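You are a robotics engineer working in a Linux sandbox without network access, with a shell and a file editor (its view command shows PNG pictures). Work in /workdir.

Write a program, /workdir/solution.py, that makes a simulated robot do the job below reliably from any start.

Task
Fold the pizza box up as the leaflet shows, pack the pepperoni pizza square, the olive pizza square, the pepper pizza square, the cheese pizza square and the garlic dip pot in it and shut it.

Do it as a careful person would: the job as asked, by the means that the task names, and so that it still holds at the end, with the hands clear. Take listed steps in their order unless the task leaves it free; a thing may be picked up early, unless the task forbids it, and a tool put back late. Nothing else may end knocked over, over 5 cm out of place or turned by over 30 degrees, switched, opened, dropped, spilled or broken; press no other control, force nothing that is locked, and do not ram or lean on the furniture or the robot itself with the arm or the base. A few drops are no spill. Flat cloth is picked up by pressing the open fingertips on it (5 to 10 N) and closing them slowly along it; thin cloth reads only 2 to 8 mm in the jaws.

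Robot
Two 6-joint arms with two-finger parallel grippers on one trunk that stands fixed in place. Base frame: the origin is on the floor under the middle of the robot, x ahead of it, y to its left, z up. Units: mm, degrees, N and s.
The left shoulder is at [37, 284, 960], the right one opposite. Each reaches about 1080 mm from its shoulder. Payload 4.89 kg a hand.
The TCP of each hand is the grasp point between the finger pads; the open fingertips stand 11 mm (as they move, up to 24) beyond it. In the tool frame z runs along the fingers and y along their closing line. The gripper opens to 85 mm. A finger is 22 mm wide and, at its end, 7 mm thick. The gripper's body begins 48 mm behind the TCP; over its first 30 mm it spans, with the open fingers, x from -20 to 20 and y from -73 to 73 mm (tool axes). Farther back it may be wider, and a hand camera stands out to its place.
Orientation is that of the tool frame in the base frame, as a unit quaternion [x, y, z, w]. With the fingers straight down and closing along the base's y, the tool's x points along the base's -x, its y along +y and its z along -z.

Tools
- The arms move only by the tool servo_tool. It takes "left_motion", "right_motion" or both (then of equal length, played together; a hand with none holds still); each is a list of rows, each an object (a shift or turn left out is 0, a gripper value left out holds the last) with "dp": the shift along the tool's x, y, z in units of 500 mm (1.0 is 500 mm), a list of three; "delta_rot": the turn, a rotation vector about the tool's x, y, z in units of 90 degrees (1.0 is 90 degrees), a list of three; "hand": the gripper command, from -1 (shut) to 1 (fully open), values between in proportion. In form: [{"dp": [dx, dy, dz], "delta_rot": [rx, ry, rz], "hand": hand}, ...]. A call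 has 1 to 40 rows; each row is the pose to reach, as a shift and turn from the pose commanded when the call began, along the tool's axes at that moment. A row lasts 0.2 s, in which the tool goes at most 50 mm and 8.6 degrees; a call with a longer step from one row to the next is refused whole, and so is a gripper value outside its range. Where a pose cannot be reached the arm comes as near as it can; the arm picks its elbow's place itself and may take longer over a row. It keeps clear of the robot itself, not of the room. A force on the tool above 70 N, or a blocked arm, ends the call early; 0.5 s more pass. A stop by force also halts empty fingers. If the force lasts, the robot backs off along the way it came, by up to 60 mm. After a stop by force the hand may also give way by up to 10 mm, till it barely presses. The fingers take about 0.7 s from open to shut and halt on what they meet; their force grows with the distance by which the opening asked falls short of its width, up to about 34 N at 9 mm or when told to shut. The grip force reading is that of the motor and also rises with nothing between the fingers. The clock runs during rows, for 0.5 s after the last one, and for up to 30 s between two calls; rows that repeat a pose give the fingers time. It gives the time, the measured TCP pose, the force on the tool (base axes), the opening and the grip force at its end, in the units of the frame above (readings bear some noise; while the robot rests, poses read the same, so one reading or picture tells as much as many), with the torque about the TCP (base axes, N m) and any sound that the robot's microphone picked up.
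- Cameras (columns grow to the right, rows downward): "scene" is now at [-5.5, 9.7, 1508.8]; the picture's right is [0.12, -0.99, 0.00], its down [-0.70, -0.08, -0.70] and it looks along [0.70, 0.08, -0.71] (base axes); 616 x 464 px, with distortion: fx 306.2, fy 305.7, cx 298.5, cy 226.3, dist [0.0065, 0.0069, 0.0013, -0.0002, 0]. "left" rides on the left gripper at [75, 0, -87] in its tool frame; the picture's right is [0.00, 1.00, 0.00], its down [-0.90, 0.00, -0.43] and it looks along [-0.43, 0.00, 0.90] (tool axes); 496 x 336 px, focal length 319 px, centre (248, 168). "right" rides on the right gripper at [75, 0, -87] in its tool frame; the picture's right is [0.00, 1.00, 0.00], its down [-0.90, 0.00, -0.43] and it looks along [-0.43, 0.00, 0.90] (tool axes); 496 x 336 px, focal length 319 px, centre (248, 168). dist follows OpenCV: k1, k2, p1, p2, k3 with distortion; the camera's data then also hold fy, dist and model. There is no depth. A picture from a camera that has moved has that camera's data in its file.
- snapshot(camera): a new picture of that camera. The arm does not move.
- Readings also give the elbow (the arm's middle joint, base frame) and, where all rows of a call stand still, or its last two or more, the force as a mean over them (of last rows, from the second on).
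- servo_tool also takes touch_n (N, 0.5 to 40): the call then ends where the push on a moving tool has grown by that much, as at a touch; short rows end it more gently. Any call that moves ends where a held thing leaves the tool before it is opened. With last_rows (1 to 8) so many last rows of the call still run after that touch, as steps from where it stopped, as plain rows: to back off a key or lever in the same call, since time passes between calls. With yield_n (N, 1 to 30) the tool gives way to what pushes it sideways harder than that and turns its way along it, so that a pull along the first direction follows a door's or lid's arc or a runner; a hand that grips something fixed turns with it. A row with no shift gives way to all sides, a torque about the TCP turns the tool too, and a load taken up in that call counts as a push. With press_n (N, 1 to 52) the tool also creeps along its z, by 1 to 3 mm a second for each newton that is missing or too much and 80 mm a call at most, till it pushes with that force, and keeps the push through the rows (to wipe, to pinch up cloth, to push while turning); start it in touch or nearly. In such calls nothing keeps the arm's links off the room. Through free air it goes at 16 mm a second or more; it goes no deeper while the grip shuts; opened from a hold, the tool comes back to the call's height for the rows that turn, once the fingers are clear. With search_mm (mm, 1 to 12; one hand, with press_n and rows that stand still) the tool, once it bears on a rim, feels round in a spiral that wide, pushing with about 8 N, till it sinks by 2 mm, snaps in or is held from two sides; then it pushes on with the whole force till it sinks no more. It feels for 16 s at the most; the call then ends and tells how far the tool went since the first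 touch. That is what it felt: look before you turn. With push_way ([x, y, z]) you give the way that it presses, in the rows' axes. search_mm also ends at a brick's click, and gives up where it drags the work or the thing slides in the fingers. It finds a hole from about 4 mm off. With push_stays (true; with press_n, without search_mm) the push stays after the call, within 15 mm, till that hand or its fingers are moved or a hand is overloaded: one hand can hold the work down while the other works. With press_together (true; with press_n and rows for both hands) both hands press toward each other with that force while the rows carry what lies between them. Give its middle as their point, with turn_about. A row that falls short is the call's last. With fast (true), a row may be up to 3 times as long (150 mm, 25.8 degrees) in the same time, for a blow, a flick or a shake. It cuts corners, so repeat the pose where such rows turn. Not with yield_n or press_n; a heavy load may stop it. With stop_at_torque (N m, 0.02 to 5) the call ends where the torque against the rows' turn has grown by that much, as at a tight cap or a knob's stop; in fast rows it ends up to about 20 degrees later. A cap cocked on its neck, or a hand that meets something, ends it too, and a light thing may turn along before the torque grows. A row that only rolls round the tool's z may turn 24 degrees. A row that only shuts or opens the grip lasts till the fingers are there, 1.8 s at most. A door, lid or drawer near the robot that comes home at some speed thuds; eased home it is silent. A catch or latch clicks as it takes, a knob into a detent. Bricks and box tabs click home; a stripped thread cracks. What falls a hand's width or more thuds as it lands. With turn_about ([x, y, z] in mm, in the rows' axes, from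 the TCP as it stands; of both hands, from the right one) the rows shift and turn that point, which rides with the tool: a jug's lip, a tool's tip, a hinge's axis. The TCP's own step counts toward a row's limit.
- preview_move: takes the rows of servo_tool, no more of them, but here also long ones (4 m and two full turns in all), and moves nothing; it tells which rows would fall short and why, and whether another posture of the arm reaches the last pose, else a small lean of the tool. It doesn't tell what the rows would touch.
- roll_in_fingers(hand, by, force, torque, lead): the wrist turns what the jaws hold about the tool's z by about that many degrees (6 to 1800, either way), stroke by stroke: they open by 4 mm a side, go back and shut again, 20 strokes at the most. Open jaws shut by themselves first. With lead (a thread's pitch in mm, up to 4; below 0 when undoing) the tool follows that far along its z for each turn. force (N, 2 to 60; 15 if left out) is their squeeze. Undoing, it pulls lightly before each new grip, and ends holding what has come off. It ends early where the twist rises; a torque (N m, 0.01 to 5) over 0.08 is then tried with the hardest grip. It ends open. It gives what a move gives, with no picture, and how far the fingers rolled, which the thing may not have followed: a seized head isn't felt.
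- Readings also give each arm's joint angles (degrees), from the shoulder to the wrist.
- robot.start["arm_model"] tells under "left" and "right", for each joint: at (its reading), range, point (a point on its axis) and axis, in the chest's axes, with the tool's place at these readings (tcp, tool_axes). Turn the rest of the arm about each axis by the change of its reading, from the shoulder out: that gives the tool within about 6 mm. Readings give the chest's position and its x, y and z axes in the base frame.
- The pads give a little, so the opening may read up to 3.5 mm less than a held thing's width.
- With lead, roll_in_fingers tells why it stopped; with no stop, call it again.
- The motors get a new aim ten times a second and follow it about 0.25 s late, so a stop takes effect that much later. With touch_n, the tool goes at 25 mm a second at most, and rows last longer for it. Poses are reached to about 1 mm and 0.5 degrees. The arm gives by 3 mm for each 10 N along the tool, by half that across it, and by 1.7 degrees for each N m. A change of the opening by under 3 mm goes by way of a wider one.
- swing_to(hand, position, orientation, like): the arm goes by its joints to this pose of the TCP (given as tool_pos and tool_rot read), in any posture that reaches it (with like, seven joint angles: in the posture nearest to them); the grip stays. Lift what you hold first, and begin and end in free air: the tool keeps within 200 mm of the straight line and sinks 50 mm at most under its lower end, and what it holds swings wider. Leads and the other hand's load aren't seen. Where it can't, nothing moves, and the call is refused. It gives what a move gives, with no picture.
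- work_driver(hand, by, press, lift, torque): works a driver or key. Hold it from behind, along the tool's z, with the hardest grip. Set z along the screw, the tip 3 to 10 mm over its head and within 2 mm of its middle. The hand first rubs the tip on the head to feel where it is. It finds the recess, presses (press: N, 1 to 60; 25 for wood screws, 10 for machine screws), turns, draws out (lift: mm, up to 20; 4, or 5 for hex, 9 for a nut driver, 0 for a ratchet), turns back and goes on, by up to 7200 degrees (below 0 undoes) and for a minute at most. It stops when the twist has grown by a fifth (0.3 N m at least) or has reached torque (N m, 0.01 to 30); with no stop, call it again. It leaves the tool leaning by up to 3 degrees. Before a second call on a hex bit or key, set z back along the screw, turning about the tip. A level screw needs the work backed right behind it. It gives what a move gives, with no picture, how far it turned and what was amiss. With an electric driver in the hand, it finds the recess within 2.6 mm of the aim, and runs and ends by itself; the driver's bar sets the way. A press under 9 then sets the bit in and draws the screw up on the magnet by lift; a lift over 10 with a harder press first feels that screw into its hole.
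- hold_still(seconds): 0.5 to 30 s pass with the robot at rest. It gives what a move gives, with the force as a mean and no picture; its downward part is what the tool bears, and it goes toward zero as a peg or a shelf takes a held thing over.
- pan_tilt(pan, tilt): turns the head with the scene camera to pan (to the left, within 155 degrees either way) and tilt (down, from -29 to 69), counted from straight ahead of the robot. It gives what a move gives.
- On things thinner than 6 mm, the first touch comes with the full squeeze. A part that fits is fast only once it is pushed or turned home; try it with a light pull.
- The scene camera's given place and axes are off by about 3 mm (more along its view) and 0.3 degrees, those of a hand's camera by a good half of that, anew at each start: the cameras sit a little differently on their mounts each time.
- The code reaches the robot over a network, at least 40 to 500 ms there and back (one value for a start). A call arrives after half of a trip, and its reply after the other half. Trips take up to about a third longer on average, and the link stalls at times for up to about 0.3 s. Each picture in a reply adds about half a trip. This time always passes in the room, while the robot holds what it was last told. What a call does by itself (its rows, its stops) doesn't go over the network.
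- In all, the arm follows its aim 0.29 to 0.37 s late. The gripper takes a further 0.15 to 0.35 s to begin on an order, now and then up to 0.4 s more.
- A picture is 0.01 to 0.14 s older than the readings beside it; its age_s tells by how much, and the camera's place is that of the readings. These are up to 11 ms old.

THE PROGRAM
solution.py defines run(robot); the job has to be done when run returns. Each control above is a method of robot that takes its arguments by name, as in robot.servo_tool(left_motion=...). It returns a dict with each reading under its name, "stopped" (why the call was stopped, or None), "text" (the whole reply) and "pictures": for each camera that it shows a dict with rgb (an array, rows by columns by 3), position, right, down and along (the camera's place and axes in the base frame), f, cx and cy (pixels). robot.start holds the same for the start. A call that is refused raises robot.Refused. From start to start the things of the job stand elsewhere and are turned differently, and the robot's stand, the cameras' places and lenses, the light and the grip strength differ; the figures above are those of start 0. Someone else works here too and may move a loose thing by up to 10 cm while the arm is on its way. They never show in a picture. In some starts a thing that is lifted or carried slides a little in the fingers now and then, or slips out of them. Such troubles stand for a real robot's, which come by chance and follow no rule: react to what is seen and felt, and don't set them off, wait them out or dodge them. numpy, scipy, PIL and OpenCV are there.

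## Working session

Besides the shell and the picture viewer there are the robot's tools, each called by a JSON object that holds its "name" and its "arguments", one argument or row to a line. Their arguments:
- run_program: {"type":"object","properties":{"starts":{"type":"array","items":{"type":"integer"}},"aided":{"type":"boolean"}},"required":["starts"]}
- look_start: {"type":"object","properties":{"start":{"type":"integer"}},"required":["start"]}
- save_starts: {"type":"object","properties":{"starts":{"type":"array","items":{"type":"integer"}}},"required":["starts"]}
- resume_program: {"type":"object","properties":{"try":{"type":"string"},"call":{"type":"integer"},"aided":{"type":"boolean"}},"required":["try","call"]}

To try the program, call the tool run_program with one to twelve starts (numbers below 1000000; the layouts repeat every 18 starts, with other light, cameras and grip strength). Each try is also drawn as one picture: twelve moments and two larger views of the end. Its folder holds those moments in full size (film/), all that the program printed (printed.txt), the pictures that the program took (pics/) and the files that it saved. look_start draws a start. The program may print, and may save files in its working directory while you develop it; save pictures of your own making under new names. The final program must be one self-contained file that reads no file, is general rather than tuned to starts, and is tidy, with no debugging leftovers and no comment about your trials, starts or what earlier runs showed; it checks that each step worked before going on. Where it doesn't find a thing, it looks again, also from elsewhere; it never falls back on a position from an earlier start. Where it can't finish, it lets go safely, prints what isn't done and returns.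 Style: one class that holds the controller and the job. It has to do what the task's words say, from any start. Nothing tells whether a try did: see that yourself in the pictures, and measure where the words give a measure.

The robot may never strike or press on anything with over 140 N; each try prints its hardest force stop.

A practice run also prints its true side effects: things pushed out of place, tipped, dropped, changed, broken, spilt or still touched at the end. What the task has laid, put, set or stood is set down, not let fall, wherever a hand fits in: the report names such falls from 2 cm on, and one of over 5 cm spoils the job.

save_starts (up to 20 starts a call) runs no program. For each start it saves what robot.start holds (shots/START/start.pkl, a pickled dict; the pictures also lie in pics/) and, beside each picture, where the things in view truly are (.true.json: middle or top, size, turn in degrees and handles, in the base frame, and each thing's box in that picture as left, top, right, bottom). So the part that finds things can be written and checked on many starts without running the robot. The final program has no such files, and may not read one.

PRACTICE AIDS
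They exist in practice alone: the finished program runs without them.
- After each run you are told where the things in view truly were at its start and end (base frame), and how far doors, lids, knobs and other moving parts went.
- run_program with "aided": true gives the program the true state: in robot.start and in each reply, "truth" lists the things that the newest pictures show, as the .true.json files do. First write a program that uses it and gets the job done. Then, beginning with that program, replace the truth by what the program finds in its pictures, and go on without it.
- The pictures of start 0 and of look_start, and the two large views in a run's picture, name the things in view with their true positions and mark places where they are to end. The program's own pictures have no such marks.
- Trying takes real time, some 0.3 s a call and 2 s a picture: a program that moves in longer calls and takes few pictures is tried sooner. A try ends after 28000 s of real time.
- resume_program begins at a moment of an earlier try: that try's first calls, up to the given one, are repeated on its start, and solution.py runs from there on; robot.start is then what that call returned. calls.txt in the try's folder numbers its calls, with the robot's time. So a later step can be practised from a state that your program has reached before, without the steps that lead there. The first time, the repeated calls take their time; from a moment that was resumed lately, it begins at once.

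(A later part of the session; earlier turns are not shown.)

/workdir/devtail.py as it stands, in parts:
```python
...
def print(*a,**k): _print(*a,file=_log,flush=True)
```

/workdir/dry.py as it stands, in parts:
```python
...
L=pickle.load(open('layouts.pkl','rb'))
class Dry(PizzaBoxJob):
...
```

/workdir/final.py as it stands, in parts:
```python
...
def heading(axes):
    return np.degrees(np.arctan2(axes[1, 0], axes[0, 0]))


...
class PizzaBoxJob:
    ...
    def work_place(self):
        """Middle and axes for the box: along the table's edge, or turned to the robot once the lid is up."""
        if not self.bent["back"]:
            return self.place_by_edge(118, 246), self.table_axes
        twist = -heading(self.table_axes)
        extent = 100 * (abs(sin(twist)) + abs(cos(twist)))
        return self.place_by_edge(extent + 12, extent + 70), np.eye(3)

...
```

```bash
cd /workdir && cat job.py
```

```text
import sys; sys.path.insert(0,'/workdir')
from dev import *
def ext(w): return 24-58*(0.996-np.sqrt(1-((w/2-5.2)/58)**2))
def lean(a,roll=0,b=0): return rot('x',a)@rot('y',b)@D@rot('z',roll)
A=np.array
sn=lambda a:np.sin(np.radians(a)); cs=lambda a:np.cos(np.radians(a)); dd=lambda a:A([-cs(a),sn(a)])
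class J(C):
    def at(s,tip,Rb,w=0,send=True):
        R=s.B@Rb
        return (s.W(*tip)-ext(w)*R[:,2],R,w if send else None)
    def tip(s,h):
        p,R=s.pose(h); return s.B.T@(p+ext(s.last[h+'_width'])*R[:,2]-s.c)
    def through(s,h,poses,v=45,a=8,frm=None):
        rows=[]; cur=frm or s.cmd[h]
        for q in poses:
            rows+=s.line(h,q[0],q[1],q[2],v,a,frm=cur); cur=q
        return rows
    def go(s,h,poses,tag='',v=45,a=8,still=0,**kw):
        rows=s.through(h,poses,v,a); rows+=rows[-1:]*still
        return s.play(tag,**{h:rows},**kw)
    def up(s,h,d): return (s.cmd[h][0]+[0,0,d],s.cmd[h][1],None)
    def sync(s,h): s.cmd[h]=s.pose(h)
    def truth_box(s,*cams):
        s.T.pop('pizza box',None)
        s.snap(*cams)
        b=s.T.get('pizza box')
        if b is None: print('no box truth'); return
        ax=[x['axis'] for n,x in s.T.items() if n in('pizza box back wall',)]
        s.c=A([*b['centre'][:2],740.]); s.B=rot('z',b['yaw'])
    def hold(s,h,uv,Rb,n=25):
        s.go(h,[s.at((*uv,110),Rb),s.at((*uv,18),Rb)],'hold')
        s.go(h,[s.at((*uv,-10),Rb)],'touch',v=4,touch_n=5)
        p,R=s.cmd[h]; base=A([60,420 if h=='left' else -420,p[2]]); d=(base-p)/np.linalg.norm(base-p)
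        s.move(h,p+1.5*d,n=3,still=4,press_n=n,push_stays=True,push_way=list(R.T@[0,0,-1]),tag='press')
    def release(s,h,d=110):
        s.go(h,[s.up(h,20),s.up(h,d)],'release',v=30); s.sync(h)
    def padpose(s,e,inw,cam,x,z,t=5,w=50,side=0):
        Z=A([0,0,1.]); y=inw*cs(t)+Z*sn(t); Rb=frame(inw*sn(t)-Z*cs(t),y)
        if Rb[:,0]@A([*cam,0])<0: Rb=Rb@rot('z',180)
        return s.at(e+inw*x+Z*z+y*w/2,Rb,w)
    def engage(s,h,e,inw,cam,x0,high):
        P=lambda x,z:s.padpose(e,inw,cam,x,z); I=s.B@inw
        s.go(h,([P(x0-8,75)] if high else [])+[P(x0-8,7)],'to edge')
        s.go(h,[P(x0-8,-8)],'table',v=3,touch_n=3)
        p,R=s.cmd[h]
        s.move(h,p-[0,0,.7]+5*I,n=2,still=5,press_n=11,push_stays=True,push_way=list(R.T@I),tag='edge')
        return (s.tip(h)-e)@inw-s.last[h+'_width']/2
    def fold(s,h,edge,inw,L,cam,over,wait=3,first=38):
        e=A([*edge,0.]); inw=A([*inw,0.]); I=s.B@inw; Z=A([0,0,1.]); give=A([1/3.2,1/2.2])
        w3=lambda q:I*q[0]+Z*q[1]; E=lambda a:L*dd(a)+1.5*dd(a-90)
        load=lambda a,f:give*(-f*dd(a)+5*min(1,a/18)*dd(a+90))
        off=0
        for k in range(4):
            off=s.engage(h,e,inw,cam,off,k==0)
            p,R=s.cmd[h]; p=p-w3(E(0)+load(0,-s.F(h)@I))
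            s.play('lift',**{h:[(p+w3(E(a)+load(a,16+k)),R,None) for a in np.r_[0,0,np.linspace(0,first,int(first/3.8)+1)]]})
            f=s.F(h)@w3(dd(first)); print(f'   off {off:.1f} f {f:.1f}')
            if s.dbg: s.snap(h)
            s.play('off',**{h:[(s.cmd[h][0]+w3(q),R,None) for q in((-10,2),(-L*(1-cs(first))-18,-4))]}); s.sync(h)
            if f>3: break
        if not over: return off
        o2=s.engage(h,e,inw,cam,off,False)
        a0=.6*(first-13); b0=E(a0)[1]+.9
        c=lambda a:E(a)-b0*dd(max(a,85))
        hinge=o2-c(a0)[0]
        path=lambda a:c(a)+load(a,np.interp(a,[15,40,70],[9,5,0]))
        p,R=s.cmd[h]; p=p-w3(c(a0)+give*[-s.F(h)@I,0])
        s.play('fold',**{h:[(p+w3(path(a)),R,None) for a in np.r_[np.linspace(a0,50,7),np.linspace(50,over,int((over-50)/10)+2)[1:]]]})
        q=s.padpose(e,inw,cam,hinge+c(over)[0],1.5+c(over)[1])[0]; er=s.pose(h)[0]-q; print(f'   hinge {hinge-L:.1f} er',s.B.T@er,s.B.T@s.F(h))
        p=s.cmd[h][0]-er*1.15
        s.play('set',**{h:[(p,R,None)]*int(wait*5)})
        if s.dbg: s.snap(h)
        p=s.cmd[h][0]-w3(path(over))
        rows=[(p+w3(path(a)),R,None) for a in np.linspace(over,over*.55,5)[1:]]
        rows+=[(rows[-1][0]+w3(q),R,None) for q in((-8,10),(-12,50))]
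        s.play('back',**{h:rows}); s.sync(h)
        return hinge-L
    def pusher(s,E,ang,t,back=14):
        d=lambda a:A([-np.cos(np.radians(a)),np.sin(np.radians(a))])
        y=d(180-t); up=d(90-t); c=E-back*d(max(ang,90-t))
        n=d(ang-90); step=12*y+6*up; pad=6.5*y
        tip=c-step+n*max(0,(step-pad)@n) if ang>90-t else c-step
        tip[1]=max(tip[1],1+6.5*abs(y[1]))
        return tip
    def ear(s,h,su,sv,Rb,shut=14):
        E=lambda ua,vc,w,z=12:s.at((su*(ua+w/2),sv*vc,z),Rb,w)
        rows=s.through(h,[E(138,138,6,66),E(142,134,8)])
        rows+=s.through(h,[E(100,137,42),E(78,130,42),E(70,112,42),E(66,92,42),E(62,78,42),E(71,74,42)],v=18,frm=rows[-1])
        rows+=[E(99-shut,74,shut)]*8
        s.play('ear',**{h:rows})
        if s.dbg: s.snap(h)
        rows=[E(69,74,46)]*3
        rows+=s.through(h,[E(62,85,46),E(66,122,46,16),E(66,122,46,80)],v=25,frm=rows[-1])
        s.play('ear back',**{h:rows})
    def front(s,h='right'):
        off=s.fold(h,(0,-201),(0,1),48,(1,0),0,0,68)
        s.snap('left')
        H0=A([-101.5+off+1,1.5])
        def face(al,psi,r): return H0+48*dd(al)+6.8*dd(al+psi/2)+r*dd(al+psi)+1.5*dd(al+psi-90)
        def chain(al,psi): return s.pusher(face(al,psi,44.7),al+psi,0,np.interp(al+psi,[110,180],[11,4]))
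        def grip(a,w): return s.at((0,a[0]-w/2,a[1]),lean(0,180),w)
        PS=lambda al:np.interp(al,[0,5,20,45,65,92],[22,31,45,55,65,78])
        q=chain(0,20)
        rows=s.through(h,[grip(q+[-8,30],0),grip(q+[-6,1.5],0)])+[grip(q+[-2,1.5],0)]
        for al in (0,2,5,10,17,24,31,38,45): rows.append(grip(chain(al,PS(al)),0))
        s.play('raise',**{h:rows}); s.snap('left')
        rows=[grip(chain(al,PS(al)),w) for al,w in zip(np.linspace(50,92,8),np.linspace(0,36,8))]
        rows+=[grip(chain(93,psi),38) for psi in (82,87)]
        s.play('raise',**{h:rows}); s.snap('left')
        b=H0[0]-1
        def down(psi):
            a=face(92,psi,np.interp(psi,[90,170],[28.5,32])); return grip(a,a[0]-b)
        s.play('down',**{h:[down(t) for t in np.linspace(95,135,6)]}); s.snap('left')
        s.play('down',**{h:[down(t) for t in np.linspace(140,168,5)]}); s.snap('left')
        vc=H0[0]+3.4
        rows=[s.at((0,vc,z),lean(0,180),w) for z,w in((22,10),(24,7),(25,7),(25,7))]
        rows+=s.through(h,[s.at((10,vc,28),lean(0,180,-48),7)],a=6,frm=rows[-1])
        s.play('lean',**{h:rows}); s.snap('left')
        for n in (20,35,48):
            p,R=s.cmd[h]
            s.move(h,p,n=3,still=5,press_n=n,push_stays=True,push_way=list(R.T@[0,0,-1]),tag='press')
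            s.snap('left')
        p,R=s.cmd[h]
        s.play('pinch',**{h:[(p,R,0)]*6}); s.snap('left')
        s.play('open',**{h:[(p,R,24)]*4}); s.snap('left')
        s.play('open',**{h:[(p+[0,0,25],R,24)]*2+[(p+[0,0,25],R,50)]*3+[(p+[0,0,z],R,50) for z in (50,80)]}); s.snap('left','right')
    def back(s,h='left'):
        off=s.fold(h,(0,381.5),(0,-1),39,(-1,0),0,0,55)
        s.snap('scene')
        H=A([-101.5+off+1,1.5]); e=A([0,0,0.]); inw=A([0,-1,0.])
        E=lambda bw,li,fl,r=39:H+48*dd(bw)+193*dd(bw+li)+r*dd(bw+li+fl)
        hook=lambda T,fl,ov:s.padpose(e,inw,(-1,0),*(E(.55*T,.45*T,fl)+[-1,-ov]))
        rows=s.through(h,[hook(0,0,-4),hook(0,25,14)],v=10)
        rows+=[hook(T,fl,ov) for T,fl,ov in((0,34,14),(0,42,14),(1,48,14),(3,50,14),(6,50,14),(10,50,14),(15,48,15),(21,45,16),(28,42,17),(35,39,18),(42,36,19),(49,34,20),(55,33,21))]
        s.play('hook',**{h:rows}); s.snap('scene')
        def grip(bw,li,fl,w):
            x,z=E(bw,li,fl,19); return s.at((0,-x,z),lean(bw+li+fl-90),w)
        rows=[]
        for w in (36,22,8,0,0,0):
            p,R,_=grip(30,25,33,w); rows.append((p+s.B@inw*w/2,R,w))
        s.play('grasp',**{h:rows})
        rows=[grip(bw,np.interp(bw,[30,90],[25,15]),np.interp(bw,[30,90],[33,0]),0) for bw in np.linspace(30,90,13)[1:]]
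        s.play('swing',**{h:rows})
        p,R=s.cmd[h]
        s.move(h,p,n=3,still=10,press_n=7,push_way=[0,0,-1],tag='pull'); s.snap('scene')
        rows=[grip(bw,10,0,0) for bw in np.linspace(91,48,9)[1:]]
        rows+=[grip(48,10,0,w) for w in (30,60,80)]
        rows+=[(rows[-1][0]-40*rows[-1][1][:,2],rows[-1][1],80)]
        s.play('rest',**{h:rows}); s.snap('right','scene','left')
    def lidframe(s,bw,lam):
        s.L=rot('x',lam); s.Lo=A([0,101.5+48*cs(bw),1.5+48*sn(bw)])
    def lid(s,tip,Rl,w): return s.at(s.Lo+s.L@A(tip,float),s.L@Rl,w)
    def wing(s,su,h='left',turn=130,tilt=18,shut=6):
        base=frame((-su*sn(tilt),-cs(tilt),0),(0,0,-1)); C=A([su*92,0,0.])
        def G(th,w,up=0):
            Q=rot('y',-su*th); return s.lid(C+Q@(A([su*21,153,0])-up*base[:,2]),Q@base,w)
        s.go(h,[G(0,80,80),G(0,80)],'to wing')
        s.play('grasp',**{h:[G(0,w) for w in(50,20,0,0,0,0)]})
        rows=[G(t,0) for t in np.linspace(0,turn,18)[1:]]
        s.play('turn',**{h:rows+rows[-1:]*5}); s.snap('scene')
        rows=[G(t,0) for t in np.linspace(turn,70,9)[1:]]+[G(70,30)]*3+[G(70,30,u) for u in (30,60,85)]
        s.play('let go',**{h:rows}); s.snap('scene')
        def N(rho,w,up=0,back=0):
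            Q=base@rot('z',-su*rho); y=-Q[:,1]
            return s.lid(A([su*68,152,-1.5-11*sn(rho)-back])+y*w/2-up*base[:,2],Q,w)
        s.go(h,[N(0,80,85,38),N(0,80,0,38),N(0,80),N(44,80)],'straddle')
        rows=[N(r,w) for r,w in((44,66),(43,57),(37,54),(30,50),(23,46),(16,42),(9,37),(3,31),(0,24),(0,16),(0,10))]
        s.play('pinch',**{h:rows+[N(0,shut)]*12}); s.snap('scene')
        rows=[N(0,w) for w in(20,40,60,80,80)]+s.through(h,[N(0,80,0,30),N(0,80,85,30)],frm=N(0,80))
        s.play('let go',**{h:rows}); s.snap('scene')
    def flap(s,h='left',turn=115):
        base=frame((0,-1,0),(0,0,-1))
        def G(th,w,up=0):
            Q=rot('x',th); return s.lid(A([0,193,0])+Q@A([0,17+up,0]),Q@base,w)
        s.go(h,[G(0,80,70),G(0,80)],'to flap')
        s.play('grasp',**{h:[G(0,w) for w in(50,20,0,0,0,0)]})
        rows=[G(t,0) for t in np.linspace(0,turn,16)[1:]]
        s.play('turn',**{h:rows+rows[-1:]*5}); s.snap('scene')
        rows=[G(t,0) for t in np.linspace(turn,60,8)[1:]]+[G(60,50)]*3+[G(60,50,u) for u in (30,70)]
        s.play('let go',**{h:rows}); s.snap('scene')
    def stretch(s,h,p,R):
        sg=1 if h=='left' else -1
        d=p-242.1*R[:,2]-A([60,420*sg,960]); ph=np.arctan2(d[1],d[0])+sg*np.arcsin(133.3/np.hypot(d[0],d[1]))
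        l=A([-np.sin(ph),np.cos(ph),0]); a=np.cross(R[:,2],l); a/=np.linalg.norm(a)
        w=d-100*a; return np.linalg.norm(w-l*(w@l))
    def pack(s,name,uv,h='right'):
        t=s.T[name]; c=A(t['centre']); wd=50 if 'pot' in name else 66
        yaw=0 if wd==50 else (t['yaw']+180)%180-90
        for a in range(0,36,4):
            Rp=s.B@lean(a,-90); Rg=rot('z',yaw)@lean(a,-90); zt=8+11*sn(a)*.6
            pp=s.W(*uv,3+zt)-ext(wd)*Rp[:,2]; pg=A([*c[:2],744+zt])-ext(wd)*Rg[:,2]
            if max(s.stretch(h,pp+[0,0,70],Rp),s.stretch(h,pg+[0,0,70],Rg))<805: break
        print(name,a)
        U=A([0,0,1.])
        s.go(h,[(pg+75*U,Rg,82),(pg+20*U,Rg,82),(pg,Rg,82)],'reach')
        s.play('grip',**{h:[(pg,Rg,wd-5)]*5})
        s.go(h,[(pg+20*U,Rg,None),(pg+72*U,Rg,None),(pp+72*U,Rp,None),(pp+7*U,Rp,None)],'carry')
        s.go(h,[(pp-6*U,Rp,None)],'set',v=3,touch_n=2.5)
        p=s.cmd[h][0]
        s.play('leave',**{h:[(p,Rp,wd+7)]*3+[(p+z*U,Rp,wd+7) for z in(15,45,72)]})
    def shut(s):
        l,r='left','right'; Rr=lean(25,-90)
        horn=lambda v,z:s.at((0,v-11*cs(25),z+11*sn(25)),Rr,0)
        s.go(r,[horn(-120,90),horn(-115,30),horn(-104,30)],'stop')
        def G(bw,li,be,w,sA,gap=0):
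            H=A([-101.5,1.5])+48*dd(bw); a=H+sA*dd(bw+li)+(1.5+gap)*dd(bw+li-90); y=dd(180-be)
            a=a+np.maximum(0,6.5*y@dd(bw+li+90))*dd(bw+li-90)
            m=a-y*w/2; return s.at((0,-m[0],m[1]),lean(-be),w)
        q=G(33,18,60,0,50,35)
        s.go(l,[(s.cmd[l][0]+[0,0,10],s.cmd[l][1],0),s.at((0,330,290),lean(-30),0),s.at((0,350,150),lean(-60),0),q],'behind')
        K=A([(33,18,60,0,50,12),(40,24,58,0,50,0),(58,30,50,0,50,0),(76,35,40,10,50,0),(89,40,30,40,52,0),(91,50,24,58,58,0),(91,62,20,68,64,0),(91,73,18,72,67,0)],float)
        rows=[G(*[np.interp(t,range(len(K)),K[:,j]) for j in range(6)]) for t in np.arange(0,len(K)-.9,1/3)]
        s.play('swing',**{l:rows[:14]}); s.snap('scene')
        s.play('swing',**{l:rows[14:]}); s.snap('scene','right')
    def tuck(s):
        l,r='left','right'; Rr=lean(25,-90)
        horn=lambda v,z:s.at((0,v-11*cs(25),z+11*sn(25)),Rr,0)
        s.go(r,[horn(-122,32),horn(-125,54),horn(-105,54)],'horn',v=20)
        s.go(r,[horn(-85,54)],'push',v=4); s.snap('scene')
        p,R=s.cmd[l]
        s.move(l,p,n=3,still=10,press_n=18,push_stays=True,push_way=list(R.T@[0,0,-1]),tag='press'); s.snap('scene','right')
        s.go(r,[horn(-91,54)],'ease',v=1); s.snap('scene')
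        s.go(r,[horn(-99,54)],'ease',v=1); s.snap('scene'); print(s.tip(l))
        s.go(r,[horn(-110,56),horn(-110,95),s.at((0,-70,100),Rr),s.at((0,-70,85),Rr)],'over',v=20)
        s.go(r,[s.at((0,-70,45),Rr)],'press',v=4,touch_n=12); print(s.tip(r)); s.snap('scene')
        p,R=s.pose(l)
        s.play('open',left=[(p+[0,0,z],R,82) for z in(0,0,0,10,30,60)]); s.snap('scene')
        s.release(r); s.snap('scene')
        s.r.hold_still(seconds=15); s.snap('scene','left','right')
    dbg=False
```

```bash
cd /workdir && cat dev.py devtail.py mk.py e2.py off.py dry.py
```

```text
import numpy as np, time
from scipy.spatial.transform import Rotation as Rot
np.set_printoptions(precision=1,suppress=True,linewidth=200)
D=np.diag([-1.,1,-1])
def rot(ax,deg):
    ax=np.array({'x':(1,0,0),'y':(0,1,0),'z':(0,0,1)}[ax] if isinstance(ax,str) else ax,float)
    return Rot.from_rotvec(ax/np.linalg.norm(ax)*np.radians(deg)).as_matrix()
def frame(z,y):
    z=np.array(z,float);z/=np.linalg.norm(z);y=np.array(y,float);y-=z*(y@z);y/=np.linalg.norm(y)
    return np.stack([np.cross(y,z),y,z],1)
def g(w): return float(np.clip(w/42.5-1,-1,1))
class C:
    def __init__(s,robot,verbose=True):
        s.r=robot; s.last=robot.start; s.v=verbose
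        s.cmd={h:s.pose(h) for h in('left','right')}
        s.T={}; s.note(robot.start)
    def note(s,o):
        t=o.get('truth')
        if t:
            if isinstance(t,dict): t=t['things']
            s.now={x['name']:x for x in t}; s.T.update(s.now)
    def pose(s,h): return np.array(s.last[h+'_tool_pos']),Rot.from_quat(s.last[h+'_tool_rot']).as_matrix()
    def F(s,h): return np.array(s.last[h+'_contact_force'])
    def line(s,h,p,R=None,w=None,v=40,a=7,n=None,frm=None):
        p0,R0=frm[:2] if frm else s.cmd[h]; p=np.array(p,float); R=R0 if R is None else R
        rv=Rot.from_matrix(R0.T@R).as_rotvec()
        n=n or int(max(1,np.ceil(np.linalg.norm(p-p0)/v),np.ceil(np.degrees(np.linalg.norm(rv))/a)))
        return [(p0+(p-p0)*i/n,R0@Rot.from_rotvec(rv*i/n).as_matrix(),w) for i in range(1,n+1)]
    def play(s,tag='',left=None,right=None,**kw):
        P={h:list(x) for h,x in(('left',left),('right',right)) if x}
        for h,x in P.items(): P[h]=s.line(h,*x[0],v=48,a=8.4)+x[1:]
        n=max(len(x) for x in P.values())
        for x in P.values(): x+=[x[-1]]*(n-len(x))
        for k in range(0,n,40):
            A={}
            for h,x in P.items():
                p0,R0=s.cmd[h]; rows=[]
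                for p,R,w in x[k:k+40]:
                    row=dict(dp=list(R0.T@(p-p0)/500),delta_rot=list(Rot.from_matrix(R0.T@R).as_rotvec()/(np.pi/2)))
                    if w is not None: row['hand']=g(w)
                    rows.append(row)
                A[h+'_motion']=rows
            s.last=s.r.servo_tool(**A,**kw)
            for h,x in P.items():
                tgt=x[k:k+40][-1]
                s.cmd[h]=tgt[:2]
                if s.last['stopped'] or 'press_n' in kw:
                    p,R=s.pose(h); f=R.T@s.F(h)
                    s.cmd[h]=(p-R@(f*[.15,.15,.3]),tgt[1] if np.linalg.norm(Rot.from_matrix(R.T@tgt[1]).as_rotvec())<.03 else R)
                elif np.linalg.norm(s.F(h))<2 and not kw:
                    e=s.pose(h)[0]-tgt[0]; s.cmd[h]=(tgt[0]+e*(1 if np.linalg.norm(e)>3 else .5),tgt[1])
                if s.v:
                    o='left' if h=='right' else 'right'; B=getattr(s,'B',np.eye(3)); cc=getattr(s,'c',np.zeros(3))
                    st=s.last['stopped'] or ''
                    print(f"{s.last['time']:.0f} {tag} {h[0]} at{B.T@(s.pose(h)[0]-cc)} e{B.T@(s.pose(h)[0]-tgt[0])} F{B.T@s.F(h)} w{s.last[h+'_width']:.0f}"+(f" oF{B.T@s.F(o)}" if len(P)==1 else ''),'TOUCH' if 'as was asked' in st else st,*[l for l in s.last['text'].split('\n') if any(k in l.lower() for k in('sound','hear','click','short','thud'))])
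            if s.last['stopped'] and 'held thing left' in s.last['stopped']:
                import re
                i=k+int(re.search(r'row (\d+)',s.last['stopped']).group(1)); rest={}
                for h,x in P.items():
                    s.cmd[h]=s.pose(h); q=x[min(i,n-1)]; rest[h]=s.line(h,*q)+x[i+1:]
                return s.play(tag+'+',**rest,**kw)
            if s.last['stopped']: break
        return s.last
    def move(s,h,p,R=None,w=None,v=40,a=7,n=None,tag='',still=0,**kw):
        L=s.line(h,p,R,w,v,a,n); L+=[L[-1]]*still
        return s.play(tag,**{h:L},**kw)
    def snap(s,*cams):
        seen={}
        for c in cams or('scene',):
            o=s.r.snapshot(camera=c); s.note(o); seen.update(getattr(s,'now',{}))
        b=seen.get('pizza box')
        print('   TRUTH',(*b['centre'],b['yaw'],b['tilt']) if b else '',*[''.join(w[0] for w in n[10:].split()).upper()+'=%.0f'%x['now'] for n,x in sorted(seen.items()) if 'now' in x and abs(x['now'])>2])
        return o
    def box(s):
        b=s.T['pizza box']; a=s.T['pizza box left side']; 
        s.c=np.array([*b['centre'][:2],740.]); s.B=rot('z',b['yaw'])
    def W(s,u,v,z): return s.c+s.B@np.array([u,v,z],float)

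# ======================= development tail (not part of the final program)
import pickle, time, traceback
np.set_printoptions(precision=1,suppress=True,linewidth=220)
class Rob:
    def __init__(s,r): s.r=r; s.start=r.start; s.Refused=r.Refused; s.n=0; s.T={}; s.fresh={}; s.note(r.start)
    def note(s,o):
        t=o.get('truth')
        if t:
            if isinstance(t,dict): t=t['things']
            d={x['name']:x for x in t}; s.T.update(d); s.fresh.update(d)
    def __getattr__(s,k):
        f=getattr(s.r,k)
        def g(**kw):
            o=f(**kw); s.n+=1
            if k=='snapshot': s.note(o)
            else: s.fresh={}
            return o
        return g
KEEP=('aim','heard','holder','origin','axes','box_seen','bent','table_edge','table_axes','tray','mounts','food')
class Dev(PizzaBoxJob):
    npic=0
    def state(s): return {k:getattr(s,k) for k in KEEP}
    def send(s,motions,options):
        import sys as _s
        f=_s._getframe(1); names=[]
        while f:
            n=f.f_code.co_name
            if n not in('play','move','send','feel','travel','<dictcomp>','<lambda>'): names.append(f'{n}:{f.f_lineno}')
            if len(names)>=1: break
            f=f.f_back
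        super().send(motions,options)
        st=s.now['stopped'] or ''
        for h,x in motions.items():
            o='left' if h=='right' else 'right'
            print(f"#{s.robot.n} {s.now['time']:.0f}s {names[0]} {h[0]} tip{s.tip(h)} e{s.axes.T@(s.pose(h)[0]-x[-1][0])} F{s.force(h)} w{s.opening(h):.0f} j{s.now[h+'_joint angles'][-1]:.0f}"+(f" oF{s.force(o)}" if len(motions)==1 and s.holder else ''),'TOUCH' if 'as was asked' in st else st[:110],*[l[:200] for l in s.now['text'].split('\n') if any(k in l.lower() for k in('heard','short','out of reach'))])
    def picture(s,camera):
        p=super().picture(camera)
        pickle.dump(dict(pic={k:v for k,v in p.items() if k!='log'},state=s.state(),truth=dict(s.robot.fresh)),open(f'p{s.robot.n:03d}_{camera}.pkl','wb'))
        return p
    def truth(s):
        b=s.robot.fresh.get('pizza box')
        e='' if not b else f"err{np.r_[s.axes.T@(s.origin-[*b['centre'][:2],740]),heading(s.axes)-b['yaw']]}"
        return e+' '+' '.join(''.join(w[0] for w in n[10:].split()).upper()+'=%.0f'%x['now'] for n,x in sorted(s.robot.fresh.items()) if 'now' in x and abs(x['now'])>2)
    def fit_box(s,pictures,**kw):
        q=super().fit_box(pictures,**kw)
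        print(f"   FIT {''.join(p['camera'][0] for p in pictures)} {kw or ''} q={q:.1f} {s.origin} {heading(s.axes):.1f}",s.truth())
        return q
_log=open('log.txt','w')
_print=print
def print(*a,**k): _print(*a,file=_log,flush=True)
import sys
src=open('final.py').read()
if 'def run(robot)' in src: src=src[:src.index('def run(robot)')]
open('solution.py','w').write(src+open('devtail.py').read()+open(sys.argv[1]).read())
def run(robot):
    j=Dev(Rob(robot))
    try:
        j.survey(); j.locate(left=0,right=0)
        sg=1
        for n,step,op,tilt,spots in((10,14,0,10,(250,-125)),(10,4,0,10,(250,-125)),(20,8,0,10,(250,-125)),(5,8,0,10,(250,-125)),(10,8,0,10,(330,-185)),(10,8,0,30,(250,-125)),(10,8,0,0,(250,-125)),(30,8,0,10,(330,-185))):
            o0,a0=j.origin,j.axes
            origin=o0+np.array([-40*sg,0,0]); twist=10*sg; axes=a0@rot(UP,twist); sg=-sg
            count=int(72/step)
            paths={h:[o0+(origin-o0)*t+a0@rot(UP,twist*t)@(0,v,3) for t in np.linspace(0,1,count+1)] for h,v in zip(HANDS,spots)}
            tools={h:rot(UP,np.degrees(np.arctan2(*(paths[h][0]-ARM_BASE[h])[1::-1])))@lean(0,0,-tilt) for h in HANDS}
            above=lambda h,z:(paths[h][0]+z*UP-tip_length(0)*tools[h][:,2],tools[h],0)
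            j.play({h:j.route(h,[above(h,60),above(h,14)]) for h in HANDS})
            for h in HANDS: j.feel(h,above(h,-16),4)
            way=list(tools['left'].T@-UP)
            j.play({h:[(j.aim[h][0]+q-p[0],tools[h],None) for q in p[:1]*4+p] for h,p in paths.items()},press_n=n,push_way=way)
            j.play({h:[j.shifted(h,z*UP) for z in(10,40,80)] for h in HANDS}); j.aim={h:j.pose(h) for h in HANDS}
            j.locate(left=0,right=0)
            print('RESULT',n,step,tilt,spots,'moved',j.origin-o0,'of',origin-o0,'turn %.1f of %.1f'%(heading(a0.T@j.axes),twist))
    except Exception: print(traceback.format_exc())
import pickle,json,glob,sys,time,numpy as np,cv2,collections,os
from final import *
np.set_printoptions(precision=1,suppress=True,linewidth=200)
class R:
    def __init__(s,i=0): s.start=pickle.load(open(f'shots/{i}/start.pkl','rb'))
    def snapshot(s,camera): return s.start
def loadp(f,raw=False):
    d=pickle.load(open(f,'rb')); p=d['pic']
    p['log']=np.log(cv2.GaussianBlur(p['rgb'].astype(np.float32),(0,0),.7)+4)
    if raw:
        m=d['state']['mounts'][p['camera']]
        p['axes']=p['axes']@Rotation.from_rotvec(m[3:]).as_matrix().T; p['position']=p['position']-p['axes']@m[:3]
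    return p,d['state'],d['truth']
def job(state=None):
    j=PizzaBoxJob(R())
    for k,v in (state or {}).items(): setattr(j,k,v)
    return j
# kinematic dry run: reach, joint 7 and hand-to-hand distance for each layout
from off import *
import final,sys
L=pickle.load(open('layouts.pkl','rb'))
class Dry(PizzaBoxJob):
    def __init__(s,i):
        super().__init__(R(i)); s.now=dict(s.now); l=L[i]; b=l['box']
        s.origin=np.array([*b['centre'][:2],740.]); s.axes=rot(UP,b['yaw']); s.table_edge=l['edge']; s.table_axes=l['axes']
        s.find_tray(s.picture('scene')); s.t=0; s.stat={}; s.step=''
    def check(s,c,t): pass
    def survey(s): pass
    def calibrate(s,o): s.locate(left=90,right=-90)
    def locate(s,**rolls): s.play({h:s.view_box(h,r) for h,r in rolls.items()}); s.t+=1.5; return []
    def force(s,h): return np.array([0,0,25. if h==s.holder else 0])
    def feel(s,h,pose,n):
        p=pose[0].copy(); z=s.in_box(p+tip_length(pose[2] or 0)*pose[1][:,2])[2]
        if z<3: p[2]+=3-z
        s.t+=np.linalg.norm(p-s.aim[h][0])/20-.2; s.move(h,[(p,*pose[1:])]); return z<3
    def scoop(s,h,edge,inw,cam,L,a):
        s.travel(h,s.pad_pose(edge,inw,cam,-8,75),s.pad_pose(edge,inw,cam,-8,0)); s.t+=16; return 0
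    def engage(s,*a,**k): s.t+=5; return 0
    def send(s,m,o):
        n=len(next(iter(m.values()))); s.t+=.2*n+.75
        for k in range(n):
            for h,rows in m.items():
                p,Rr,w=rows[k]; p0,R0=s.aim[h]
                assert np.linalg.norm(p-p0)<=50 and np.linalg.norm(turn_between(R0,Rr))<=8.6
                s.aim[h]=(p,Rr); s.now[h+'_tool_pos']=p; s.now[h+'_tool_rot']=Rotation.from_matrix(Rr).as_quat()
                if w is not None: s.now[h+'_width']=w
                sp,z=s.wrist(h,p,Rr); st=s.stat.setdefault(s.step,[0,0,999,999,''])
                f=sys._getframe(1)
                while f.f_code.co_name in('play','move','travel','feel'): f=f.f_back
                if sp>st[0]: st[0]=sp; st[4]=f'{h[0]}:{f.f_code.co_name}:{f.f_lineno}'
                st[1]=max(st[1],abs(heading(z.T@Rr)))
                cam=s.in_box(p+Rr@[100,0,-78])[2]; st[3]=min(st[3],cam)
            pts=[np.array([[0,0,20],[0,0,-30],[0,40,-65],[0,-40,-65],[0,0,-110],[70,0,-95],[0,0,-170],[0,0,-242]])@s.aim[h][1].T+s.aim[h][0] for h in HANDS]
            r=np.array([12,22,25,25,40,30,45,55])
            st[2]=min(st[2],(np.linalg.norm(pts[0][:,None]-pts[1],axis=-1)-r[:,None]-r).min())
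        s.now.update(stopped=None,text='')
if __name__=='__main__':
  for i in map(int,sys.argv[1:]) if sys.argv[1:] else range(18):
    j=Dry(i); out=[]
    for k,(name,f) in enumerate(j.steps()):
        j.step=k; f()
        if k in(0,9): out.append(f'{j.origin[:2]} {heading(j.axes):.0f}')
    print(i,*out,'t=%.0f'%j.t,*[f'\n    {k}: span {v[0]:.0f} {v[4]} j7 {v[1]:.0f} gap {v[2]:.0f} cam {v[3]:.0f}' for k,v in j.stat.items() if v[0]>805 or v[1]>170 or v[2]<10 or v[3]<20])
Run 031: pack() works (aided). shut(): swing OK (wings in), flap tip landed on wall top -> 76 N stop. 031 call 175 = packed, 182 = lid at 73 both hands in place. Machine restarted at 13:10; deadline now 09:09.
Run 033: tuck() WORKS (horn to -85, left press_n 18, horn eases back); lid stays shut (L 94, BW 87.5). Whole aided pipeline OK, ~490 sim s (~20 real min). "simulator could not run" -> just retry.
Plan: drag blank (2 hands) to 118 mm from table edge (near side overhangs), yaw=table yaw, 35 mm from tray; after step 7 relocate by gripping front wall if far wing out of reach. j7 limit: camera may not point along arm plane outward (+-5 deg).
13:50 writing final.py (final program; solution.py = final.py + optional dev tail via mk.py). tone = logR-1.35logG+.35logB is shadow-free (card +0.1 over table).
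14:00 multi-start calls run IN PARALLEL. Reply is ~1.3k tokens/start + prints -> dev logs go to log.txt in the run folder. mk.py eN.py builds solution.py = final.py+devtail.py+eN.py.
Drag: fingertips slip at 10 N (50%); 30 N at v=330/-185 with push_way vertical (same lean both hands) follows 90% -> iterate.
```

```bash
cd /workdir && cat > lay.py <<'E'
from dry import *
for i in range(18):
    j=Dry(i); b=L[i]['box']; o,a=j.work_place()
    j.bent['back']=33; o2,a2=j.work_place()
    print(i,'box',np.array(b['centre'][:2]),'%.0f'%b['yaw'],'edge',j.table_edge[:2],'%.0f'%heading(j.table_axes),'tray',j.tray[0][:2],'%.0f'%heading(j.tray[1]),'work',o[:2],'erect',o2[:2])
print(L[0].keys()); 
for k,v in L[0].items(): print(k,v)
E
python lay.py; cat shots/0/pics/000_scene.true.json | head -c 2500
```

```text
0 box [799. 186.] 12 edge [577.2 186.5] -1 tray [ 755. -150.] -3 work [695.3 197.5] erect [689.7 122.8]
1 box [809. 215.] -11 edge [583.  217.2] -0 tray [ 780. -145.] 6 work [701.  204.9] erect [695.1 129.4]
2 box [758. 248.] 24 edge [586.  245.4] 0 tray [ 880. -125.] 9 work [704.1 213.2] erect [698.5 137.5]
3 box [806. 244.] 15 edge [581.5 243.6] -0 tray [ 780. -155.] 15 work [699.3 209.6] erect [693.5 134.3]
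4 box [733. 188.] -7 edge [583.2 333.9] -44 tray [485. -60.] -54 work [677.1 261. ] erect [678.1 211.5]
5 box [746. 267.] -51 edge [637.6 386. ] -46 tray [520. -80.] -42 work [671.7 254.2] erect [673.8 206.7]
6 box [739. 264.] 5 edge [586.1 268.9] -1 tray [ 810. -115.] -12 work [703.9 253.8] erect [698.4 179.8]
7 box [740. 178.] 5 edge [578.3 181.9] 0 tray [ 835. -165.] -3 work [696.3 183.5] erect [691.2 107.9]
8 box [755. 176.] 23 edge [583.8 175. ] 0 tray [ 795. -155.] -3 work [701.8 193.5] erect [696.  117.6]
9 box [787. 197.] 32 edge [582.9 204.9] -1 tray [ 790. -120.] -6 work [701.5 234.8] erect [695.9 160.8]
10 box [717. 258.] 2 edge [585.3 254.6] -0 tray [ 885. -125.] -15 work [703.3 250.5] erect [697.4 174.8]
11 box [786. 144.] -6 edge [581.4 144.6] -0 tray [ 950. -225.] 6 work [699.3 107. ] erect [693.4  29.6]
12 box [702. 178.] -35 edge [572.  319.2] -45 tray [ 590. -110.] -36 work [687.7 267.7] erect [692.2 222.2]
13 box [794.  83.] 18 edge [579.9  74.5] 0 tray [ 855. -255.] 3 work [697.9  86. ] erect [692.3   9.4]
14 box [816. 113.] 37 edge [630.3 114.6] 0 tray [ 815. -235.] -3 work [748.3 113.6] erect [742.7  37.8]
15 box [799. 319.] 21 edge [580.6 321.7] -1 tray [820. -65.] -3 work [698.2 283.3] erect [692.5 208.6]
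16 box [824. 221.] 23 edge [625.1 209.9] 1 tray [ 845. -125.] 6 work [743.  220.6] erect [739.3 144.9]
17 box [779. 205.] -13 edge [624.9 204.5] -0 tray [ 830. -110.] 3 work [743.2 235.5] erect [737.3 160.3]
dict_keys(['box', 'tray', 'edge', 'axes', 'T'])
box {'name': 'pizza box', 'centre': [799.0, 186.0, 741.0], 'size': [193.0, 203.0, 3.0], 'yaw': 12.0, 'tilt': 0, 'foot_top_z': [740.0, 743.0], 'box': [155, 198, 306, 312]}
tray {'name': 'baking tray', 'centre': [760.0, -149.0, 744.0], 'size': [190.0, 290.0, 8.0], 'yaw': 87.0, 'tilt': 0, 'foot_top_z': [740.0, 748.0], 'box': [0, 157, 82, 301]}
edge [577.2 186.5 737.1]
axes [[ 1.  0.  0.]
 [-0.  1.  0.]
 [ 0.  0.  1.]]
T {'pizza box': {'name': 'pizza box', 'centre': [799.0, 186.0, 741.0], 'size': [193.0, 203.0, 3.0], 'yaw': 12.0, 'tilt': 0, 'foot_top_z': [740.0, 743.0], 'box': [155, 198, 306, 312]}, 'pepperoni pizza square': {'name': 'pepperoni pizza square', 'centre': [854.0, -198.0, 754.0], 'size': [52.0, 66.0, 20.0], 'yaw': 90.0, 'tilt': 0, 'foot_top_z': [744.0, 763.0], 'box': [0, 274, 27, 310]}, 'pizza box inside': {'name': 'pizza box inside', 'top': [798.0, 187.0, 743.0], 'size': [166.0, 166.0], 'yaw': 12.0}, 'olive pizza square': {'name': 'olive pizza square', 'centre': [859.0, -110.0, 754.0], 'size': [52.0, 66.0, 20.0], 'yaw': 85.0, 'tilt': 0, 'foot_top_z': [744.0, 763.0], 'box': [36, 276, 60, 293]}, 'pepper pizza square': {'name': 'pepper pizza square', 'centre': [754.0, -193.0, 754.0], 'size': [52.0, 66.0, 20.0], 'yaw': 83.0, 'tilt': 0, 'foot_top_z': [744.0, 763.0], 'box': [0, 226, 9, 265]}, 'cheese pizza square': {'name': 'cheese pizza square', 'centre': [759.0, -105.0, 754.0], 'size': [52.0, 66.0, 20.0], 'yaw': 89.0, 'tilt': 0, 'foot_top_z': [744.0, 763.0], 'box': [18, 226, 67, 266]}, 'garlic dip pot': {'name': 'garlic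 dip pot', 'centre': [660.0, -144.0, 754.0], 'size': [50.0, 50.0, 20.0], 'yaw': 87.0, 'tilt': 0, 'foot_top_z': [744.0, 764.0], 'box': [0, 173, 16, 208]}, 'pizza box left back ear': {'name': 'pizza box left back ear', 'centre': [656.0, 284.0, 741.0], 'handles': [[661.0, 306.0, 741.0]], 'moves': 'turns', 'axis': [0.98, 0.2, 0.0], 'pivot': [660.0, 258.0, 741.0], 'now': 0.0, 'shut_open': [90.0, 0.0], 'box': [282, 166, 325, 198]}, 'pizza box left side': {'name': 'pizza box left side', 'centre': [680.0, 161.0, 741.0], 'moves': 'turns', 'axis': [-0.2, 0.98, 0.0], 'pivot': [704.0, 166.0, 741.0], 'now': 0.0, 'shut_open': [90.0, 0.0], 'box': [146, 170, 288, 223]}, 'pizza box left lid wing': {'name': 'pizza box left lid wing', 'centre': [640.0, 408.0, 741.0], 'handles': [[625.0, 416.0, 741.0]], 'moves': 'turns', 'axis': [-0.2, 0.98, 0.0], 'pivot': [659.0, 409.0, 741.0], 'now': 0.0, 'shut_open': [90.0, 0.0], 'box': [327, 148, 458, 195]}, 'pizza box left front ear': {'name': 'pizza box left front ear', 'centre': [706.0, 37.0, 741.0], 'handles': [[720.0, 16.0, 741.0]], 'moves': 'turns', 'axis': [-0.98, -0.2, 0.0], 'pivot': [700.0, 65.0, 741.0], 'now': -0.0, 'shut_open': [90.0, 0.0], 'box': [111, 196, 156, 224]}, 'baking tray': {'name': 'baking tray', 'centre': [760.0, -149.0, 744.0], 'size': [190.0, 290.0, 8.0], 'yaw': 87.0, 'tilt': 0, 'foot_top_z': [740.0, 748.0], 'box': [0, 157, 82, 301]}, 'pizza box back wall': {'name': 'pizza box back wall', 'centre': [774.0, 309.0, 741.0], 'moves': 'turns', 'axis': [0.98, 0.2, 0.0], 'pivot': [778.0, 285.0, 741.0], 'now': -0.0, 'shut_open': [90.0, 0.0], 'box': [289, 193, 335, 295]}, 'pizza box lid': {'name': 'pizza box lid', 'centre': [749.0, 427.0, 741.0], 'moves': 'turns', 'axis': [0.98, 0.2, 0.0], 'pivot': [769.0, 332.0, 741.0], 'now': 0.0, 'shut_open':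 [90.0, 0.0], 'box': [323, 171, 463, 289]}}
{"time_s": 0.0, "things": [{"name": "pizza box", "centre": [799.0, 186.0, 741.0], "size": [193.0, 203.0, 3.0], "yaw": 12.0, "tilt": 0, "foot_top_z": [740.0, 743.0], "box": [248, 198, 307, 238]}, {"name": "pepperoni pizza square", "centre": [854.0, -198.0, 754.0], "size": [52.0, 66.0, 20.0], "yaw": 90.0, "tilt": 0, "foot_top_z": [744.0, 763.0], "box": [375, 206, 391, 221]}, {"name": "pizza box inside", "top": [798.0, 187.0, 743.0], "size": [166.0, 166.0], "yaw": 12.0}, {"name": "olive pizza square", "centre": [859.0, -110.0, 754.0], "size": [52.0, 66.0, 20.0], "yaw": 85.0, "tilt": 0, "foot_top_z": [744.0, 763.0], "box": [351, 202, 366, 218]}, {"name": "pepper pizza square", "centre": [754.0, -193.0, 754.0], "size": [52.0, 66.0, 20.0], "yaw": 83.0, "tilt": 0, "foot_top_z": [744.0, 763.0], "box": [375, 224, 391, 242]}, {"name": "cheese pizza square", "centre": [759.0, -105.0, 754.0], "size": [52.0, 66.0, 20.0], "yaw": 89.0, "tilt": 0, "foot_top_z": [744.0, 763.0], "box": [350, 221, 366, 238]}, {"name": "garlic dip pot", "centre": [660.0, -144.0, 754.0], "size": [50.0, 50.0, 20.0], "yaw": 87.0, "tilt": 0, "foot_top_z": [744.0, 764.0], "box": [362, 244, 379, 259]}, {"name": "pizza box left back ear", "centre": [656.0, 284.0, 741.0], "handles": [[661.0, 306.0, 741.0]], "moves": "turns", "axis": [0.98, 0.2, 0.0], "pivot": [660.0, 258.0, 741.0], "now": 0.0, "shut_open": [90.0, 0.0], "box": [231, 238, 249, 249]}, {"name": "pizza box left side", "centre": [680.0, 161.0, 741.0], "moves": "turns", "axis": [-0.2, 0.98, 0.0], "pivot": [704.0, 166.0, 741.0], "now": 0.0, "shut_open": [90.0, 0.0], "box": [248, 234, 308, 248]}, {"name": "pizza box left lid wing", "centre": [640.0, 408.0, 741.0], "handles": [[625.0, 416.0, 741.0]], "moves": "turns",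 "axis": [-0.2, 0.98, 0.0], "pivot": [659.0, 409.0, 741.0], "now": 0.0, "shut_open": [90.0, 0.0], "box": [177, 237, 231, 249]}, {"name": "pizza box left front ear", "centre": [706.0, 37.0, 741.0], "handles": [[720.0, 16.0, 741.0]], "moves": "turns", "axis": [-0.98, -0.2, 0.0], "pivot": [700.0, 65.0, 741.0], "now": -0.0, "shut_open": [90.0, 0.0], "box": [306, 234, 325, 244]}, {"name": "baking tray", "centre": [760.0, -149.0, 744.0], "size": [190.0, 290.0, 8.0], "yaw": 87.0, "tilt": 0, "foot_top_z": [740.0, 748.0], "box": [339, 202, 400, 269]}, {"name": "pizza box back wall", "centre": [774.0, 309.0, 741.0], "moves": "turns", "axis": [0.98, 0.2, 0.0], "pivot": [778.0, 285.0, 741.0], "now": -0.0, "shut_open": [90.0, 0.0], "box": [233
```

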